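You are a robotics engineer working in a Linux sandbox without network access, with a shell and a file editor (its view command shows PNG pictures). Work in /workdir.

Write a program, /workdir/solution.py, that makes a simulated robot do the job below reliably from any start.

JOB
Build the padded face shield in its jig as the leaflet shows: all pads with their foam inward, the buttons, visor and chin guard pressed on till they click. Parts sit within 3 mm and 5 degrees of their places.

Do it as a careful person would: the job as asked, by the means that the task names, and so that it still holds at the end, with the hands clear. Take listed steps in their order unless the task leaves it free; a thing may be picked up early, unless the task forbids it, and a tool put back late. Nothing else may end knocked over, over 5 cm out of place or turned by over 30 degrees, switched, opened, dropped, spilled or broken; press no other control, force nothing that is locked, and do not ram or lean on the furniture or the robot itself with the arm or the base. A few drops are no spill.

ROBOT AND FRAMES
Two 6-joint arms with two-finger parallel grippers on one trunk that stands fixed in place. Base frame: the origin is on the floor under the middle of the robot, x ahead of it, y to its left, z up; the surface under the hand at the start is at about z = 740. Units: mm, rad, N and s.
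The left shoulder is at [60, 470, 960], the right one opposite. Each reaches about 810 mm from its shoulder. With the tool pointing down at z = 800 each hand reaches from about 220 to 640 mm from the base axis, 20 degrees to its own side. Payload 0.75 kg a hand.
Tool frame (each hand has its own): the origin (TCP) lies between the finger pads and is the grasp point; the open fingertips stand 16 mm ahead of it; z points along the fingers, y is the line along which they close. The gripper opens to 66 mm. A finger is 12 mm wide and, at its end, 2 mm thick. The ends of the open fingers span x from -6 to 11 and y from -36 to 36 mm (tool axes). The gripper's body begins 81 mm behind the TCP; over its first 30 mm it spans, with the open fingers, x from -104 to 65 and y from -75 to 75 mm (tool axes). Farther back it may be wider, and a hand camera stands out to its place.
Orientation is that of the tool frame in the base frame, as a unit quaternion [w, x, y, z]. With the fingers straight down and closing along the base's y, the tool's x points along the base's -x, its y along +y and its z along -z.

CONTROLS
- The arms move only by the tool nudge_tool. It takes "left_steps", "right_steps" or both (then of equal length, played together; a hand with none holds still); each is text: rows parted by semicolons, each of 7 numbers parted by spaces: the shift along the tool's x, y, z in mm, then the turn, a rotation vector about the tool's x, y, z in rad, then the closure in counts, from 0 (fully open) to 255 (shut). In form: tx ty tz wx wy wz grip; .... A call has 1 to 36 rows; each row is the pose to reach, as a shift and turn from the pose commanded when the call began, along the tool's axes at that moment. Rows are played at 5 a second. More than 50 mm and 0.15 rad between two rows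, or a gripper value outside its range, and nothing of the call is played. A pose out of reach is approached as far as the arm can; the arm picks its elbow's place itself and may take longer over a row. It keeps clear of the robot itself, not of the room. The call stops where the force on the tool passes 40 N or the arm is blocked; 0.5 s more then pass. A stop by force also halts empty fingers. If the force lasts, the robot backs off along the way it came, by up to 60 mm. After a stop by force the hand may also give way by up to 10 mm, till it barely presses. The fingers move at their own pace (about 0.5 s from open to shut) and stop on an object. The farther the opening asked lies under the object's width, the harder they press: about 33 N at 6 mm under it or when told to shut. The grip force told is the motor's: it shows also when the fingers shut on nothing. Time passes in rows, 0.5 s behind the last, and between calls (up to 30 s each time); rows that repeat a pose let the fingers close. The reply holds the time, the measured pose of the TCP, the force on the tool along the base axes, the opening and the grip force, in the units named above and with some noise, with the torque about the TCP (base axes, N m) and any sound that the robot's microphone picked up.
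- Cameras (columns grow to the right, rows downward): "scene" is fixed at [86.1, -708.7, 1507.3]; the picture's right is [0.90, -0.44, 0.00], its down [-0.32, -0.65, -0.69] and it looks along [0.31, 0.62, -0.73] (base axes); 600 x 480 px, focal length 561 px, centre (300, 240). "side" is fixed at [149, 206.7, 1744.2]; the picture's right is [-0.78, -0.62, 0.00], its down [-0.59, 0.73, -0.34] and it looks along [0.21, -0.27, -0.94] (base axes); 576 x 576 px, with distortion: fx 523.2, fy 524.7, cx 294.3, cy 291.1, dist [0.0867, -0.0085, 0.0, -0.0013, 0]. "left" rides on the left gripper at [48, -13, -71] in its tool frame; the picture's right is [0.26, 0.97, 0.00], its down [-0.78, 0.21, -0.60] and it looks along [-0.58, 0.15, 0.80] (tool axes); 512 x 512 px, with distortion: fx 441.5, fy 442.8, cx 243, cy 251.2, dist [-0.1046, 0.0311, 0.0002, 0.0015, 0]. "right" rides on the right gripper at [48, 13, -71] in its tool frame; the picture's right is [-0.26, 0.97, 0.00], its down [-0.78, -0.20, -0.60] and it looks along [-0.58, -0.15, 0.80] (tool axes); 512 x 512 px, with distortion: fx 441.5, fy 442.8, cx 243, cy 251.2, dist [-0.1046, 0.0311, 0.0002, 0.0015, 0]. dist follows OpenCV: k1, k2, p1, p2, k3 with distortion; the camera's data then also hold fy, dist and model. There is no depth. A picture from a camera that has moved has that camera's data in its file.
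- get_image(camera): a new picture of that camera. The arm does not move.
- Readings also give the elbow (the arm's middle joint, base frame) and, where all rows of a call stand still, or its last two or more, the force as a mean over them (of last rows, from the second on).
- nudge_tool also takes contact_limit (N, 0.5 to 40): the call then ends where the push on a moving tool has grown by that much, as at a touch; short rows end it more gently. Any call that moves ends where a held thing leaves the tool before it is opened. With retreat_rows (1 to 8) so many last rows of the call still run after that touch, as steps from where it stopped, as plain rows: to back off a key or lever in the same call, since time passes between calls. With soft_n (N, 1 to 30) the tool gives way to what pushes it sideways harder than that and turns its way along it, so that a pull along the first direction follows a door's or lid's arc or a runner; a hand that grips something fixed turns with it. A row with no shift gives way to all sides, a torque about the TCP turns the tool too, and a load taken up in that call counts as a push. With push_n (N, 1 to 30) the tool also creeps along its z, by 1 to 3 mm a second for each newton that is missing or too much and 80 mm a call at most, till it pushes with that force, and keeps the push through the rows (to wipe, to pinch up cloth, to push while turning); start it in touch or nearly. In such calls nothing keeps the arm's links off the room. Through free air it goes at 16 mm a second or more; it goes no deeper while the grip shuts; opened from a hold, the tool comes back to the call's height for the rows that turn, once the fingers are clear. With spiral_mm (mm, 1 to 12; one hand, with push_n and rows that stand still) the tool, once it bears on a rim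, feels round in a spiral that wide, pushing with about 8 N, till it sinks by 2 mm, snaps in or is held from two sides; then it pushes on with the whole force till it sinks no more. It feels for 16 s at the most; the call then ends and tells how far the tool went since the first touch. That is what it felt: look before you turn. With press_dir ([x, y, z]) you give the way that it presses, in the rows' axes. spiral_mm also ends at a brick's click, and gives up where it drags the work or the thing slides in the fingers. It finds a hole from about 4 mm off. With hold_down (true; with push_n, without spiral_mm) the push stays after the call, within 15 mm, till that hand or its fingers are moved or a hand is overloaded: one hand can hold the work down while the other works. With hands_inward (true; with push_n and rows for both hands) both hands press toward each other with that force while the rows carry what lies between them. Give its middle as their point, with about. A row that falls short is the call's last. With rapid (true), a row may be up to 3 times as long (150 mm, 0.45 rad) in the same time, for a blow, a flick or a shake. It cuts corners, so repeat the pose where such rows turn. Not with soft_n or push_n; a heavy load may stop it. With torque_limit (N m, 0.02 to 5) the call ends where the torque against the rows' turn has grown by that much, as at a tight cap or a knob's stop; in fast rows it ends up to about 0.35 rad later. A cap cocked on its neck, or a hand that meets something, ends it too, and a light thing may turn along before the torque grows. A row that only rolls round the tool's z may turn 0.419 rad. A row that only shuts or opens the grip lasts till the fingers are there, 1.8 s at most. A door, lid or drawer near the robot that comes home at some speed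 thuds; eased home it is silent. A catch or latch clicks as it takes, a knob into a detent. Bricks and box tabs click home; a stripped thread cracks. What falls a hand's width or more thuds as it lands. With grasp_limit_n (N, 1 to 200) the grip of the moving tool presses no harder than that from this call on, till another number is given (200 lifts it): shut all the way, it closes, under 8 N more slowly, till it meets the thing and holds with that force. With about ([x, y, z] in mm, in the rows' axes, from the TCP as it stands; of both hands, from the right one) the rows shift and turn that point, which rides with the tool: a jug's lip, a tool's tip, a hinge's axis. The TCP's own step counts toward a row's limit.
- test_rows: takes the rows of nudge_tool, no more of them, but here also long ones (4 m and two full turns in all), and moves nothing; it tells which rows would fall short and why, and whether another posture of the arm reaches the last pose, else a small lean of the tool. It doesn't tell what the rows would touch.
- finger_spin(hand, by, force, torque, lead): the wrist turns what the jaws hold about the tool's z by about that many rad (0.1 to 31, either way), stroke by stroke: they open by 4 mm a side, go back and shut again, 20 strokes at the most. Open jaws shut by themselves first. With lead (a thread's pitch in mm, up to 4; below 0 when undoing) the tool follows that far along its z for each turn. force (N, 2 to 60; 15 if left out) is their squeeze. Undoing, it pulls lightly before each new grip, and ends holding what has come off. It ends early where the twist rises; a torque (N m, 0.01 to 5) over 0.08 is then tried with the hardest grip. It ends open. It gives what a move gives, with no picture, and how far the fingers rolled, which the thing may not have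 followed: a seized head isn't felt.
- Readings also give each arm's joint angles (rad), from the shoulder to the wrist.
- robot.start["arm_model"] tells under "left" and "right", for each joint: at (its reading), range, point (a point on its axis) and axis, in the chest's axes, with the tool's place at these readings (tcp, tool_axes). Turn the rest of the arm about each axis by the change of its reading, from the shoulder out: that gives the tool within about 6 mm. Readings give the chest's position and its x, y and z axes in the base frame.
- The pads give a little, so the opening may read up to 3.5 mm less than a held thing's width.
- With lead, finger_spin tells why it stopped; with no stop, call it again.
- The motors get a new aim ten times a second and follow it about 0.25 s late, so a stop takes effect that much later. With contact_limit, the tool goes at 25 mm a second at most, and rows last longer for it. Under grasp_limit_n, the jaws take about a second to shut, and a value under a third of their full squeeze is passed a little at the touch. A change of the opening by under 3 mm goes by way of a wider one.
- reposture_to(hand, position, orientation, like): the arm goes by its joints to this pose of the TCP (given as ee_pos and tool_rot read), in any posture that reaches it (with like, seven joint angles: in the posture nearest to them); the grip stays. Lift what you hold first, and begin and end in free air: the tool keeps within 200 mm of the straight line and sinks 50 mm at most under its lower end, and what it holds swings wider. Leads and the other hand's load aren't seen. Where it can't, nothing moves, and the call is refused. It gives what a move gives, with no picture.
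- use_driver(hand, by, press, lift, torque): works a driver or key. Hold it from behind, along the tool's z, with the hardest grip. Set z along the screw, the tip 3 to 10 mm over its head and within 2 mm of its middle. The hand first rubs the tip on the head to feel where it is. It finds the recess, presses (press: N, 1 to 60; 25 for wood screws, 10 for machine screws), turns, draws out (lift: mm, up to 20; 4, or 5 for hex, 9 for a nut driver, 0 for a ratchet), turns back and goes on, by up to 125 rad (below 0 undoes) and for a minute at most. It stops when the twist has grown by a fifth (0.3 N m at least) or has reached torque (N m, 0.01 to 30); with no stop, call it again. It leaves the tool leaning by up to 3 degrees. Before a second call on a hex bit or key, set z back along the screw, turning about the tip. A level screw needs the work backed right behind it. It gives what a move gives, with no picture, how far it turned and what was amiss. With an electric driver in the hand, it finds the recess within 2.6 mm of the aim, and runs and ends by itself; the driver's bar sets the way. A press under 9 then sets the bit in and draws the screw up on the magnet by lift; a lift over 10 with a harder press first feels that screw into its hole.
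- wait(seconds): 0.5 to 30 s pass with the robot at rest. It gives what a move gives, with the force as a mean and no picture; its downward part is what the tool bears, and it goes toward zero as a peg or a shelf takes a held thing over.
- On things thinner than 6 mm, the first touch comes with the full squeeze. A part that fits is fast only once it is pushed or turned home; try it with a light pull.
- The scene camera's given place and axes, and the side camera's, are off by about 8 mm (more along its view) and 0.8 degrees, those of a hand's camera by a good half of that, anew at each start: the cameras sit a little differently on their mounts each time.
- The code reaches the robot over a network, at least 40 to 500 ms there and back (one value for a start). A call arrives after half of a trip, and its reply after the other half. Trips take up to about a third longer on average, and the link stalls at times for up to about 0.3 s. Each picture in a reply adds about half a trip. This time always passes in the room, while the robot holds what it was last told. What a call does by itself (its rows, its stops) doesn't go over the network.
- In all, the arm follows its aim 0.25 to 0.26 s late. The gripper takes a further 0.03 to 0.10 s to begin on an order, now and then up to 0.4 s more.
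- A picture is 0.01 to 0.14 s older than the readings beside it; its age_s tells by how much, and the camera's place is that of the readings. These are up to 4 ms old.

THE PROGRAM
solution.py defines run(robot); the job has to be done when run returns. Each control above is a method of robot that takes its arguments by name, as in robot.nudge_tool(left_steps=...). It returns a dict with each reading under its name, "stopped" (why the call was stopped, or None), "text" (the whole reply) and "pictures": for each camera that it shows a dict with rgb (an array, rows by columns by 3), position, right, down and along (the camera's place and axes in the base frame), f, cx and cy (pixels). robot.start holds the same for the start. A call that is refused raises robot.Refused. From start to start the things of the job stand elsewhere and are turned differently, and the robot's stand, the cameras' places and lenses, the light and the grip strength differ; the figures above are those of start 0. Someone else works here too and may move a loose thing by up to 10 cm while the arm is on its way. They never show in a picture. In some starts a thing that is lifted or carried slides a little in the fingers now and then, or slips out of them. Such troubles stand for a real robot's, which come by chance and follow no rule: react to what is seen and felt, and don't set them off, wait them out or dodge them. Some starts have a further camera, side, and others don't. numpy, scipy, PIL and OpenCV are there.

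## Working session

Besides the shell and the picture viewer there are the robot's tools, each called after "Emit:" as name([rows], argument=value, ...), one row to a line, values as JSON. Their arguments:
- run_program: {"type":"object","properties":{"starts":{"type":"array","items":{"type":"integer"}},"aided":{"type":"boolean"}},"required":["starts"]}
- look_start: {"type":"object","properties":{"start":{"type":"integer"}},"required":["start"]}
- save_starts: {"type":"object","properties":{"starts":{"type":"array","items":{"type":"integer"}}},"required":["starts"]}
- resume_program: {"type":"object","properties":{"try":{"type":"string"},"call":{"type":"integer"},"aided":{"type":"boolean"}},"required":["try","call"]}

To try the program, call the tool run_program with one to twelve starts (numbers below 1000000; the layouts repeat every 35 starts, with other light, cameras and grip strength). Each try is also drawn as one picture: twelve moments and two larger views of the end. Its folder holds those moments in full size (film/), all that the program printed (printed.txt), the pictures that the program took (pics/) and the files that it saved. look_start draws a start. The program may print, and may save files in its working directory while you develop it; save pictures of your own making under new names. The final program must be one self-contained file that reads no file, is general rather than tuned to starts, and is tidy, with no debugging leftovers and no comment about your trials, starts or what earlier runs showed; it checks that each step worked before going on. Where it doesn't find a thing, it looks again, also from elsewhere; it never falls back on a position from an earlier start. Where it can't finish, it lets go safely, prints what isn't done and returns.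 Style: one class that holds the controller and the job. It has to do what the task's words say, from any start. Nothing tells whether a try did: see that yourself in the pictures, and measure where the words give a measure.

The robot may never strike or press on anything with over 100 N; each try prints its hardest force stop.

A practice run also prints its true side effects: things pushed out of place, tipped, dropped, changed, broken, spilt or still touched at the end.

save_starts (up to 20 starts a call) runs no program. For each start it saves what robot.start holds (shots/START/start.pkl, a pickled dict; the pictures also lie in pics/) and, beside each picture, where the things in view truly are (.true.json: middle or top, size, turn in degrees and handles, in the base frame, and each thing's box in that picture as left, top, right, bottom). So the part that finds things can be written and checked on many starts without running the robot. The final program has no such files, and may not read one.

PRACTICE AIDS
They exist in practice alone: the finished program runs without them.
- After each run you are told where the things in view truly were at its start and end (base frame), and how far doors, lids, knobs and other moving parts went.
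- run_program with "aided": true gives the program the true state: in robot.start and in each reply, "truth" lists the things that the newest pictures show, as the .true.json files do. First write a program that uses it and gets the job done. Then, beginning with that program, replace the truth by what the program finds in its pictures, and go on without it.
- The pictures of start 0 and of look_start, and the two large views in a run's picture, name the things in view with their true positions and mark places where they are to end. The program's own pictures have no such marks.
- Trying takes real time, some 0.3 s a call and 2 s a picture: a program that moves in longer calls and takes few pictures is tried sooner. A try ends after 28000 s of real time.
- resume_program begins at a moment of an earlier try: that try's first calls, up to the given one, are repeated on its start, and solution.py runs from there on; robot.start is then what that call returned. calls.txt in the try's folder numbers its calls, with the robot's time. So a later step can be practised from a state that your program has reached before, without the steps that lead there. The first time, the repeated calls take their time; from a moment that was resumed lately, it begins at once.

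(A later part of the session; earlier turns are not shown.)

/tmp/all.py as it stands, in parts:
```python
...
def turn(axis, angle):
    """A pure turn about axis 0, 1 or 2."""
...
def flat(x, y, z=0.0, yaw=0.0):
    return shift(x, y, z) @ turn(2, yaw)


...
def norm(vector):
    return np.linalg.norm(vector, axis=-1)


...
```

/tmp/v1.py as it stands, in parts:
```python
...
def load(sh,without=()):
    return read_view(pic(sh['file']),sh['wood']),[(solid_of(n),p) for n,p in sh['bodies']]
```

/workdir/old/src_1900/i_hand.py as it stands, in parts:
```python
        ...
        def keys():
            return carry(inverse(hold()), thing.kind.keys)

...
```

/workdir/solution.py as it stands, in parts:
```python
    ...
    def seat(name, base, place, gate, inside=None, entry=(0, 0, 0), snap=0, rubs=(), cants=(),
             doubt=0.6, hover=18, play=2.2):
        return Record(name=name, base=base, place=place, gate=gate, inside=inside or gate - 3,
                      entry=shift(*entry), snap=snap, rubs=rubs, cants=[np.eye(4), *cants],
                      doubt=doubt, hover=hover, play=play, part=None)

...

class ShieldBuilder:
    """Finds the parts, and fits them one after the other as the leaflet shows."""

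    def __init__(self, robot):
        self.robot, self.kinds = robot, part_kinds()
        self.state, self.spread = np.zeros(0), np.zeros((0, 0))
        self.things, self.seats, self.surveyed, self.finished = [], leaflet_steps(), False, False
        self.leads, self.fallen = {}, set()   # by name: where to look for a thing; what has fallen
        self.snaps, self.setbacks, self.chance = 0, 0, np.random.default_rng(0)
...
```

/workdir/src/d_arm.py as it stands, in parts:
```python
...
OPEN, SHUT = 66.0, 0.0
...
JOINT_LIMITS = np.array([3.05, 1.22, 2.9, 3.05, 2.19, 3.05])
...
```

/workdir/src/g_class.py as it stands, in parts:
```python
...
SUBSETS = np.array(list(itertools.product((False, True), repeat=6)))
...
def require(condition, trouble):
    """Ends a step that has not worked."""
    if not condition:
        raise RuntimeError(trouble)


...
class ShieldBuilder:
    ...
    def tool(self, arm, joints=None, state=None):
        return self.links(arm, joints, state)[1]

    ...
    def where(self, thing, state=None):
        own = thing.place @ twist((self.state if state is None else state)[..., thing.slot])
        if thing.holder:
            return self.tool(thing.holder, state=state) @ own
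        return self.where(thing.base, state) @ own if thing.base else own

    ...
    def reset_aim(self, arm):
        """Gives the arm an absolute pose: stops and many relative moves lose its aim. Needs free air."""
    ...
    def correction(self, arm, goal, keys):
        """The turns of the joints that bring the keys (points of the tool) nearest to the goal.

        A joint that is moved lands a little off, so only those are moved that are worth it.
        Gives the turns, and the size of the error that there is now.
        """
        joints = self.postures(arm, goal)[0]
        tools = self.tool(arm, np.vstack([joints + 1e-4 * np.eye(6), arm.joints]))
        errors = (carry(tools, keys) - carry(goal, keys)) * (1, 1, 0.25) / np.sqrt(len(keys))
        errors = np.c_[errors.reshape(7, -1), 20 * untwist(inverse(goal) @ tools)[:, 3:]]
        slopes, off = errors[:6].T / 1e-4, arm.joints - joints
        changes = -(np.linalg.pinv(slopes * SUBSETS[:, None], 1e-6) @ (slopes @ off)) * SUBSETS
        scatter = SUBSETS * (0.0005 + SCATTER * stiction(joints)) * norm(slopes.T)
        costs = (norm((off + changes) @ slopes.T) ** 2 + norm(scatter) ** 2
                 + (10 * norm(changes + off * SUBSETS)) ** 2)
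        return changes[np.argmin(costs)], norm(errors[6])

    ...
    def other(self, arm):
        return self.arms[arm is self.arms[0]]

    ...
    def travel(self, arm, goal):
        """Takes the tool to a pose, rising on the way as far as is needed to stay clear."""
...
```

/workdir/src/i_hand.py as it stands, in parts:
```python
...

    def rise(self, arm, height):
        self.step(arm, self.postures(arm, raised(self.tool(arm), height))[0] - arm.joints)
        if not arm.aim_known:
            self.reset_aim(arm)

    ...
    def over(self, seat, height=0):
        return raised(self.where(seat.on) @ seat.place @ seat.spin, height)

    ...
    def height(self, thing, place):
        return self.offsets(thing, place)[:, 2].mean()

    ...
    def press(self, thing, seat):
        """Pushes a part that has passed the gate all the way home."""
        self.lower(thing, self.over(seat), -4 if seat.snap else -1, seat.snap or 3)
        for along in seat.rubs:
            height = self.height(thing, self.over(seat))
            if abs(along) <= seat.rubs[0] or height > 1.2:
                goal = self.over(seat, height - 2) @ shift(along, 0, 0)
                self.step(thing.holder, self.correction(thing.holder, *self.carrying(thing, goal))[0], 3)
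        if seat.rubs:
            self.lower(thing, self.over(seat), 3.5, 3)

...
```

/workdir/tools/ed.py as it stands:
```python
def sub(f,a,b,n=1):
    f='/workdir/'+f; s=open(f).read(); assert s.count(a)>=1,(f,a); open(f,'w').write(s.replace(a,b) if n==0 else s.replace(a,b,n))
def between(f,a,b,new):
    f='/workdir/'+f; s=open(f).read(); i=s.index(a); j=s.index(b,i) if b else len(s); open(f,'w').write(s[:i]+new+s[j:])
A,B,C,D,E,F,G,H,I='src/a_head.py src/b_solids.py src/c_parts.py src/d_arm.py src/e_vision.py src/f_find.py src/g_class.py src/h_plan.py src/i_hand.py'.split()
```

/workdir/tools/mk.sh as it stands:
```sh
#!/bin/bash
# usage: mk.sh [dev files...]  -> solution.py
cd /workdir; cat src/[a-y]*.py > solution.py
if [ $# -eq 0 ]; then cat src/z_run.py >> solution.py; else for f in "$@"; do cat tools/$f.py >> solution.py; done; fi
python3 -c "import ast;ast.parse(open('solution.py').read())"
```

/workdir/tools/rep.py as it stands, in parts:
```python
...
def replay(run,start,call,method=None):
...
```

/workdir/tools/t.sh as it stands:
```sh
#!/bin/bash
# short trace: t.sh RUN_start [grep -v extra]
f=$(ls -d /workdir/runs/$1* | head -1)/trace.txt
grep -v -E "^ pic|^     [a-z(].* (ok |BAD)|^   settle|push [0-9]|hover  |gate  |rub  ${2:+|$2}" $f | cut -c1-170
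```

```bash
cd /workdir; python3 - <<'E'
import pickle, numpy as np
np.set_printoptions(precision=3, suppress=True, linewidth=180)
d=pickle.load(open('runs/047_start167/log.pkl','rb'))
print(d.keys())
for s in d['steps']:
    n=s[-1] if not isinstance(s,dict) else s['n']
    if 280<=n<=298:
        print(s)
E
sed -n 280,300p runs/047_start167/calls.txt | cut -c1-250
```

```text
dict_keys(['start', 'log', 'steps', 'pics', 'fits', 'state'])
('right', array([ 0.448,  1.221,  0.599,  0.798,  1.136, -1.374]), array([-0.   ,  0.006, -0.   ,  0.003, -0.006, -0.009]), array([ 0.448,  1.218,  0.591,  0.809,  1.126, -1.385]), array([ 0.448,  1.224,  0.601,  0.804,  1.132, -1.385]), 0, array([ 0.448,  1.198,  0.581,  0.802,  1.14 , -1.374]), 280)
('right', array([ 0.448,  1.224,  0.601,  0.804,  1.132, -1.385]), array([-0.   , -0.   , -0.   , -0.004, -0.   , -0.   ]), array([ 0.448,  1.198,  0.593,  0.804,  1.132, -1.385]), array([ 0.448,  1.223,  0.594,  0.801,  1.136, -1.383]), np.int64(0), array([ 0.448,  1.218,  0.591,  0.809,  1.126, -1.385]), 281)
('right', array([ 0.448,  1.223,  0.594,  0.801,  1.136, -1.383]), array([ 0.003,  0.   , -0.   , -0.014, -0.   ,  0.009]), array([ 0.453,  1.203,  0.589,  0.779,  1.137, -1.371]), array([ 0.449,  1.224,  0.597,  0.782,  1.133, -1.378]), np.int64(3), array([ 0.448,  1.198,  0.593,  0.804,  1.132, -1.385]), 282)
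('right', array([ 0.449,  1.224,  0.597,  0.782,  1.133, -1.378]), array([-0.   ,  0.009, -0.   ,  0.018, -0.008, -0.007]), array([ 0.449,  1.22 ,  0.589,  0.808,  1.122, -1.387]), array([ 0.449,  1.223,  0.608,  0.802,  1.118, -1.389]), 0, array([ 0.453,  1.203,  0.589,  0.779,  1.137, -1.371]), 283)
('right', array([ 0.449,  1.223,  0.608,  0.802,  1.118, -1.389]), array([ 0.004,  0.   , -0.   , -0.019, -0.   ,  0.014]), array([ 0.456,  1.202,  0.604,  0.775,  1.118, -1.374]), array([ 0.449,  1.223,  0.61 ,  0.777,  1.12 , -1.382]), np.int64(3), array([ 0.449,  1.22 ,  0.589,  0.808,  1.122, -1.387]), 284)
('right', array([ 0.449,  1.223,  0.61 ,  0.777,  1.12 , -1.382]), array([-0.   ,  0.011,  0.   ,  0.029, -0.01 , -0.015]), array([ 0.449,  1.22 ,  0.602,  0.814,  1.107, -1.399]), array([ 0.45 ,  1.222,  0.633,  0.807,  1.098, -1.406]), 0, array([ 0.456,  1.202,  0.604,  0.775,  1.118, -1.374]), 285)
('right', array([ 0.45 ,  1.222,  0.633,  0.807,  1.098, -1.406]), array([-0.   , -0.   , -0.   ,  0.001, -0.   , -0.   ]), array([ 0.45 ,  1.196,  0.625,  0.816,  1.098, -1.406]), array([ 0.45 ,  1.223,  0.635,  0.809,  1.096, -1.41 ]), 0, array([ 0.449,  1.22 ,  0.602,  0.814,  1.107, -1.399]), 286)
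('right', array([ 0.45 ,  1.223,  0.635,  0.809,  1.096, -1.41 ]), array([-0., -0., -0., -0., -0., -0.]), array([ 0.45 ,  1.197,  0.627,  0.815,  1.096, -1.41 ]), array([ 0.448,  1.224,  0.64 ,  0.815,  1.093, -1.415]), np.int64(0), array([ 0.45 ,  1.196,  0.625,  0.816,  1.098, -1.406]), 287)
('right', array([ 0.448,  1.224,  0.64 ,  0.815,  1.093, -1.415]), array([-0.   , -0.   , -0.   ,  0.002, -0.   , -0.   ]), array([ 0.448,  1.198,  0.632,  0.825,  1.093, -1.415]), array([ 0.447,  1.225,  0.637,  0.821,  1.094, -1.414]), np.int64(0), array([ 0.45 ,  1.197,  0.627,  0.815,  1.096, -1.41 ]), 288)
('right', array([ 0.447,  1.225,  0.637,  0.821,  1.094, -1.414]), array([-0., -0., -0., -0., -0., -0.]), array([ 0.447,  1.205,  0.633,  0.814,  1.095, -1.414]), array([ 0.447,  1.222,  0.643,  0.816,  1.093, -1.417]), np.int64(3), array([ 0.448,  1.198,  0.632,  0.825,  1.093, -1.415]), 289)
('right', array([ 0.447,  1.222,  0.643,  0.816,  1.093, -1.417]), array([-0.   ,  0.062, -0.116, -0.007,  0.061,  0.041]), array([ 0.447,  1.22 ,  0.515,  0.8  ,  1.158, -1.374]), array([ 0.45 ,  1.224,  0.55 ,  0.8  ,  1.142, -1.382]), 3, array([ 0.447,  1.205,  0.633,  0.814,  1.095, -1.414]), 290)
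('right', array([ 0.45 ,  1.224,  0.55 ,  0.8  ,  1.142, -1.382]), array([-0.01 , -0.   ,  0.   , -0.008,  0.056,  0.032]), array([ 0.437,  1.204,  0.545,  0.783,  1.203, -1.348]), array([ 0.44 ,  1.229,  0.537,  0.776,  1.202, -1.341]), 3, array([ 0.447,  1.22 ,  0.515,  0.8  ,  1.158, -1.374]), 291)
('right', array([ 0.44 ,  1.229,  0.537,  0.776,  1.202, -1.341]), array([ 0.019,  0.   ,  0.   , -0.014, -0.026,  0.022]), array([ 0.461,  1.208,  0.532,  0.752,  1.173, -1.318]), array([ 0.46 ,  1.226,  0.534,  0.749,  1.18 , -1.318]), 3, array([ 0.437,  1.204,  0.545,  0.783,  1.203, -1.348]), 292)
('right', array([ 0.46 ,  1.226,  0.534,  0.749,  1.18 , -1.318]), array([-0.015, -0.   , -0.   , -0.   ,  0.028, -0.   ]), array([ 0.442,  1.206,  0.53 ,  0.743,  1.212, -1.318]), array([ 0.442,  1.231,  0.526,  0.739,  1.215, -1.317]), 3, array([ 0.461,  1.208,  0.532,  0.752,  1.173, -1.318]), 293)
('right', array([ 0.442,  1.231,  0.526,  0.739,  1.215, -1.317]), array([ 0.016,  0.   ,  0.025,  0.045, -0.057, -0.024]), array([ 0.46 ,  1.21 ,  0.554,  0.78 ,  1.156, -1.343]), array([ 0.462,  1.226,  0.542,  0.765,  1.166, -1.329]), 3, array([ 0.442,  1.206,  0.53 ,  0.743,  1.212, -1.318]), 294)
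('right', array([ 0.462,  1.226,  0.542,  0.765,  1.166, -1.329]), array([-0.024, -0.   , -0.   , -0.   ,  0.045, -0.   ]), array([ 0.436,  1.205,  0.537,  0.758,  1.216, -1.329]), array([ 0.436,  1.233,  0.516,  0.755,  1.226, -1.317]), 3, array([ 0.46 ,  1.21 ,  0.554,  0.78 ,  1.156, -1.343]), 295)
('right', array([ 0.436,  1.233,  0.516,  0.755,  1.226, -1.317]), array([ 0.014, -0.   , -0.   , -0.   , -0.015, -0.   ]), array([ 0.453,  1.212,  0.512,  0.748,  1.208, -1.317]), array([ 0.453,  1.23 ,  0.522,  0.746,  1.209, -1.314]), 3, array([ 0.436,  1.205,  0.537,  0.758,  1.216, -1.329]), 296)
('right', array([ 0.453,  1.23 ,  0.522,  0.746,  1.209, -1.314]), array([-0.007,  0.   ,  0.025,  0.037, -0.024, -0.029]), array([ 0.443,  1.204,  0.546,  0.791,  1.182, -1.345]), array([ 0.447,  1.228,  0.539,  0.778,  1.187, -1.332]), 0, array([ 0.453,  1.212,  0.512,  0.748,  1.208, -1.317]), 297)
('right', array([ 0.447,  1.228,  0.539,  0.778,  1.187, -1.332]), array([-0.   ,  0.   ,  0.012,  0.004, -0.005, -0.012]), array([ 0.447,  1.208,  0.554,  0.777,  1.18 , -1.346]), array([ 0.446,  1.227,  0.561,  0.778,  1.176, -1.347]), np.int64(3), array([ 0.443,  1.204,  0.546,  0.791,  1.182, -1.345]), 298)
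280 364.7 s nudge_tool
281 365.5 s nudge_tool
282 366.2 s nudge_tool
283 367.0 s nudge_tool
284 367.8 s nudge_tool
285 368.6 s nudge_tool
286 369.4 s nudge_tool
287 370.2 s nudge_tool
288 370.9 s nudge_tool
289 371.7 s nudge_tool
290 372.7 s nudge_tool
291 373.7 s nudge_tool
292 374.4 s nudge_tool
293 375.4 s nudge_tool
294 376.2 s nudge_tool
295 376.9 s nudge_tool
296 377.7 s nudge_tool
297 378.5 s nudge_tool
298 379.3 s nudge_tool
299 380.1 s nudge_tool
300 380.9 s nudge_tool
```

```bash
cd /workdir; grep -n "rubs" src/c_parts.py; sed -n '/^def leaflet_steps/,$p' src/c_parts.py; python3 - <<'E'
import pickle
d=pickle.load(open('runs/047_start167/log.pkl','rb'))
m=d['start']['arm_model']['right']
print([ (j.get('range')) for j in (m['joints'] if 'joints' in m else [])] or m)
E
grep -n "park(" src/*.py; tools/t.sh 047_start152 | grep -n -B6 -A3 "no free way" | head -60
```

```text
163:    def seat(name, base, place, gate, inside=None, entry=(0, 0, 0), snap=0, rubs=(), cants=(),
166:                      entry=shift(*entry), snap=snap, rubs=rubs, cants=[np.eye(4), *cants],
174:                    rubs=(2.5, -2.5, 4.5, -4.5, 6.5, -6.5, 0), cants=cants)
def leaflet_steps():
    """Each part with what it sits on, and its pose there.

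    Gate: the height above that pose at which it has to be in line to go on.
    Inside: the height below which it cannot be resting on anything but its seat any more.
    Entry: where, from that pose, it has most room on its way down.
    Snap: the most force that a part which snaps on may be given.
    Rubs: how far it is pushed to and fro to find its place between two stops.
    Cants: poses from which it falls into place when it is let go; they lengthen the arm's reach.
    """
    def seat(name, base, place, gate, inside=None, entry=(0, 0, 0), snap=0, rubs=(), cants=(),
             doubt=0.6, hover=18, play=2.2):
        return Record(name=name, base=base, place=place, gate=gate, inside=inside or gate - 3,
                      entry=shift(*entry), snap=snap, rubs=rubs, cants=[np.eye(4), *cants],
                      doubt=doubt, hover=hover, play=play, part=None)

    def pad(name, base, band, middle, yaw):
        corners = {end: shift(6.8 * end, 0, CLIP_ROOF) for end in (-1, 1)}
        cants = [corner @ turn(1, end * angle) @ inverse(corner)
                 for end, corner in corners.items() for angle in (0.09, 0.18, 0.27)]
        return seat(name, base, flat(*middle, band - CLIP_ROOF, yaw), 9.9,
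                    rubs=(2.5, -2.5, 4.5, -4.5, 6.5, -6.5, 0), cants=cants)

    return [seat("frame", "jig", shift(-1.5, 0, PLATE), 7.4, doubt=1.3),
            seat("strap", "frame", shift(PIN[0], 0, 7.8), 19, inside=11.3, play=5),
            *[seat("button", "frame", shift(PIN[0], side * PIN[1], 19.8), 7, snap=13)
              for side in (1, -1)],
            pad("wide pad", "frame", 16, (BROW[0], 0), np.pi / 2),
            pad("wide pad", "frame", 16, DIAGONAL, 3 * np.pi / 4),
            pad("wide pad", "frame", 16, DIAGONAL * (1, -1), np.pi / 4),
            pad("wide pad", "strap", 11.8, (STRAP_BACK, 0), -np.pi / 2),
            pad("temple pad", "frame", 16, (4, 72), np.pi),
            pad("temple pad", "frame", 16, (4, -72), 0),
            seat("visor", "frame", shift(4 + RADIUS, 0, 3), 14.3, inside=5, entry=(0.6, 0, 0),
                 snap=16, hover=43),
            seat("chin guard", "visor", shift(0, 0, 152), 8, snap=16)]


{'at': [0.70215, 0.09739, 0.0, 1.50465, 0.0014, 1.55125, 0.69831], 'range': [[-3.05433, 3.05433], [-1.81514, 1.22173], [0.0, 0.0], [0.03491, 3.10669], [-3.05433, 3.05433], [-1.8326, 2.19911], [-3.05433, 3.05433]], 'point': [[60.0, -470.0, -48.1], [60.0, -470.0, 0.0], [60.0, -470.0, 0.0], [127.5, -412.9, 292.8], [280.1, -283.8, 286.5], [356.5, -219.2, 283.4], [355.4, -219.9, 178.7]], 'axis': [[0.0, 0.0, 1.0], [-0.6458, 0.7635, 0.0], [0.0, 0.0, 0.0], [-0.6458, 0.7635, 0.0], [0.7631, 0.6455, -0.0313], [-0.6458, 0.7635, 0.0013], [-0.0097, -0.0065, -0.9999]], 'slides': [False, False, False, False, False, False, False], 'tcp': [354.6, -220.5, 83.7], 'tool_axes': [[-1.0, -0.003, 0.009], [-0.003, 1.0, -0.0065], [-0.009, -0.0065, -0.9999]]}
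src/h_survey.py:57:        self.park(self.other(arm))
src/i_hand.py:7:    def park(self, arm):
src/i_hand.py:21:        self.park(self.other(arm))
src/j_job.py:155:                self.park(self.other(arm))
src/j_job.py:170:            self.park(arm)
41-      stuck    #278 (0.2 -1.3 15.3 | -0.5 -0.4 yaw -0.1) doubt 0.33 sdz 0.4 F [6.  4.6 8.6] gap 17.2
42-      lineup   #279 (0.5 -2.3 19.0 | -0.4 -0.3 yaw 0.1) doubt 0.86 sdz 0.5 F [ 1.5  0.8 -6.4] gap 17.2
43-      pressed  #305 (-1.4 0.4 -0.2 | -1.2 -0.4 yaw -0.3) doubt 0.55 sdz 0.5 F [15.  13.4  2.3] gap 17.2
44-   #310 refind wide pad left False 
45-      end3     #313 (-0.3 -0.2 1.0 | 0.5 0.1 yaw 0.0) doubt 0.28 sdz 0.4
46-   #313 frame misfit 0.36 (0.2 0.3 0.2 | -0.0 0.0 yaw 0.2) 
47:Setback: the left arm has no free way.
48-   #315 frame misfit 0.36 (0.2 0.3 0.2 | -0.0 0.0 yaw 0.2) 
49:Setback: the left arm has no free way.
50-   #317 frame misfit 0.36 (0.2 0.3 0.2 | -0.0 0.0 yaw 0.2) 
51:Setback: the left arm has no free way.
52-   #319 frame misfit 0.36 (0.2 0.3 0.2 | -0.0 0.0 yaw 0.2) 
53:Setback: the left arm has no free way.
54-   #321 frame misfit 0.36 (0.2 0.3 0.2 | -0.0 0.0 yaw 0.2) 
55:Setback: the left arm has no free way.
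56-   #323 frame misfit 0.36 (0.2 0.3 0.2 | -0.0 0.0 yaw 0.2) 
57:Setback: the left arm has no free way.
58-   #325 frame misfit 0.36 (0.2 0.3 0.2 | -0.0 0.0 yaw 0.2) 
59:Setback: the left arm has no free way.
60-   #327 frame misfit 0.36 (0.2 0.3 0.2 | -0.0 0.0 yaw 0.2) 
61-   #333 ===== wide pad right cost 5.6 w 36.0 lean 14 cant 0 skew -0 [ 290. -324.]
62-   #346 picked [ 0.7 -0.  -0.8] gap 34.8
```

```bash
cd /workdir; python3 - <<'E'
exec(open('/workdir/tools/ed.py').read())
between('src/i_hand.py','    def park(self, arm):','    def rise(self, arm, height):','''    def withdraw(self, arm):
        """Takes a hand back to its own side. Tells whether it has got there."""
        goal = flat(300, -450 * arm.side, 1050) @ turn(1, np.pi)
        if norm((self.tool(arm) - goal)[:3, 3]) > 50:
            arm.opening = arm.opening if arm.load else OPEN
            if not self.travel(arm, goal):
                return False
            self.reset_aim(arm)
        return True

    def park(self, arm):
        """Takes a hand out of the way, and the other one first if that bars it."""
        if not self.withdraw(arm):
            require(self.withdraw(self.other(arm)) and self.withdraw(arm),
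                    f"the {arm.name} arm has no free way back")

''')
sub('src/g_class.py','''        A joint that is moved lands a little off, so only those are moved that are worth it.
        Gives''','''        A joint that is moved lands a little off, so only those are moved that are worth it, and
        none beyond its limit. Gives''')
sub('src/g_class.py','''        return changes[np.argmin(costs)], norm(errors[6])''','''        barred = (SUBSETS & (abs(arm.joints + changes) > JOINT_LIMITS + 0.005)).any(1)
        return changes[np.argmin(np.where(barred, np.inf, costs))], norm(errors[6])''')
E
sed -n '/def withdraw/,/def rise/p' src/i_hand.py; sed -n '/def correction/,/def settle/p' src/g_class.py; cat tools/ed.py; sed -n 45,75p src/h_survey.py
```

```text
    def withdraw(self, arm):
        """Takes a hand back to its own side. Tells whether it has got there."""
        goal = flat(300, -450 * arm.side, 1050) @ turn(1, np.pi)
        if norm((self.tool(arm) - goal)[:3, 3]) > 50:
            arm.opening = arm.opening if arm.load else OPEN
            if not self.travel(arm, goal):
                return False
            self.reset_aim(arm)
        return True

    def park(self, arm):
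        """Takes a hand out of the way, and the other one first if that bars it."""
        if not self.withdraw(arm):
            require(self.withdraw(self.other(arm)) and self.withdraw(arm),
                    f"the {arm.name} arm has no free way back")

    def rise(self, arm, height):
    def correction(self, arm, goal, keys):
        """The turns of the joints that bring the keys (points of the tool) nearest to the goal.

        A joint that is moved lands a little off, so only those are moved that are worth it, and
        none beyond its limit. Gives the turns, and the size of the error that there is now.
        """
        joints = self.postures(arm, goal)[0]
        tools = self.tool(arm, np.vstack([joints + 1e-4 * np.eye(6), arm.joints]))
        errors = (carry(tools, keys) - carry(goal, keys)) * (1, 1, 0.25) / np.sqrt(len(keys))
        errors = np.c_[errors.reshape(7, -1), 20 * untwist(inverse(goal) @ tools)[:, 3:]]
        slopes, off = errors[:6].T / 1e-4, arm.joints - joints
        changes = -(np.linalg.pinv(slopes * SUBSETS[:, None], 1e-6) @ (slopes @ off)) * SUBSETS
        scatter = SUBSETS * (0.0005 + SCATTER * stiction(joints)) * norm(slopes.T)
        costs = (norm((off + changes) @ slopes.T) ** 2 + norm(scatter) ** 2
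                 + (10 * norm(changes + off * SUBSETS)) ** 2)
        barred = (SUBSETS & (abs(arm.joints + changes) > JOINT_LIMITS + 0.005)).any(1)
        return changes[np.argmin(np.where(barred, np.inf, costs))], norm(errors[6])

    def settle(self, arm, goal, keys, tolerance=0.45, rounds=8):
def sub(f,a,b,n=1):
    f='/workdir/'+f; s=open(f).read(); assert s.count(a)>=1,(f,a); open(f,'w').write(s.replace(a,b) if n==0 else s.replace(a,b,n))
def between(f,a,b,new):
    f='/workdir/'+f; s=open(f).read(); i=s.index(a); j=s.index(b,i) if b else len(s); open(f,'w').write(s[:i]+new+s[j:])
A,B,C,D,E,F,G,H,I='src/a_head.py src/b_solids.py src/c_parts.py src/d_arm.py src/e_vision.py src/f_find.py src/g_class.py src/h_plan.py src/i_hand.py'.split()
                        self.add(arm, name, place, unseen)
                    else:
                        self.leads[name] = carry(place, kind.solid.middles).mean(0)[:2]
            if not self.named("jig"):
                return
        cells = np.clip(chart_cells(carry(inverse(self.eye(arm)), MAP)), 0, SIDE - 1)
        free = read_chart(arm.view, self.bodies(arm)).free[cells[..., 0], cells[..., 1]]
        self.tops = np.minimum(self.tops, np.where(free, MAP[..., 2], np.inf).min(2))
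        self.clutter = clutter_points(self.tops)

    def overlook(self, arm, target, distance):
        """Scans the table round a point, from a place where the camera has not been lately."""
        self.park(self.other(arm))
        joints, costs = self.viewpoints(arm, (*target, TABLE), distance * np.array([1, 1.15, 1.35]),
                                        (0.1, 0.35, 0.6))
        eyes = self.eye(arm, joints)
        costs = (costs + 6 * (np.pi - tilt(eyes)) ** 2 + 0.2 * norm(joints - arm.joints)
                 + 0.01 * norm(eyes[:, :3, 3] - (*target, TABLE)))
        for eye in arm.stations[-8:]:
            costs += 3 * np.exp(-(norm(eyes[:, :3, 3] - eye) / 120) ** 2)
        arm.opening = OPEN
        if any(self.travel(arm, self.tool(arm, joints[i])) for i in np.argsort(costs)[:4]):
            arm.stations.append(self.eye(arm)[:3, 3])
            self.reset_aim(arm)
            self.scan(arm)
            if not arm.mounted:
                self.find_mount(arm)

    def nearer_arm(self, target):
        return self.arms[int(target[1] < 0)]
```

```bash
cd /workdir; python3 - <<'E'
exec(open('/workdir/tools/ed.py').read())
sub('src/i_hand.py','''            height = self.height(thing, self.over(seat))
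            if abs(along)''','''            height = self.height(thing, self.over(seat))
            require(height < seat.gate, f"the {thing.name} has come out of its seat")
            if abs(along)''')
E
tools/mk.sh; cp solution.py /tmp/new_plain.py; tools/mk.sh dev x11
cat > /tmp/t167.py <<'E'
import sys; sys.path.insert(0,'/workdir/tools')
from rep import *
np.set_printoptions(precision=3, suppress=True, linewidth=180)
b,G=replay(47,167,289,'correction')
N={}; exec(open('/tmp/new_plain.py').read(),N)
arm,goal,keys=b.args
for name,fn in (('old',G['ShieldBuilder'].correction),('new',N['ShieldBuilder'].correction)):
    ch,err=fn(b,arm,goal,keys)
    after=np.clip(arm.joints+ch,-G['JOINT_LIMITS']-0.005,G['JOINT_LIMITS']+0.005)
    print(name,ch,err,'keys before',(G['carry'](b.tool(arm),keys)-G['carry'](goal,keys)).mean(0),'after',(G['carry'](b.tool(arm,after),keys)-G['carry'](goal,keys)))
E
cat > /tmp/t152.py <<'E'
import sys; sys.path.insert(0,'/workdir/tools')
from rep import *
np.set_printoptions(precision=3, suppress=True, linewidth=180)
b,G=replay(47,152,313,'park')
arm,=b.args
def play(s,arm,aims,pace=1): arm.joints=aims[-1]; arm.aim=aims[-1]; print('  moved',arm.name)
G['Dev'].play=play
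G['Dev'].reset_aim=lambda s,a:None
N={}; exec(open('/tmp/new_plain.py').read(),N)
G['Dev'].withdraw=N['ShieldBuilder'].withdraw
for a in b.arms: print(a.name,b.tool(a)[:3,3])
print(arm.name, b.withdraw(arm), b.withdraw(b.other(arm)), b.withdraw(arm))
E
(time python3 /tmp/t167.py) > /tmp/o167 2>&1 & (time python3 /tmp/t152.py) > /tmp/o152 2>&1; wait; cat /tmp/o167 /tmp/o152
```

```text
old [-0.    0.06 -0.12 -0.01  0.06  0.04] 4.224380867760741 keys before [-0.61 -4.13  2.  ] after [[10.06  5.04 38.53]
 [ 9.99  5.03 39.02]]
new [ 0.01  0.   -0.   -0.01 -0.01 -0.  ] 4.224380867760741 keys before [-0.61 -4.13  2.  ] after [[-0.76 -0.76  1.  ]
 [-0.65 -0.75  0.93]]

real	1m56.596s
user	1m54.175s
sys	0m1.894s
left [300.4  -25.46 892.58]
right [431.73   4.51 906.01]
  moved right
  moved left
left False True True

real	2m10.423s
user	2m18.542s
sys	0m1.424s
```

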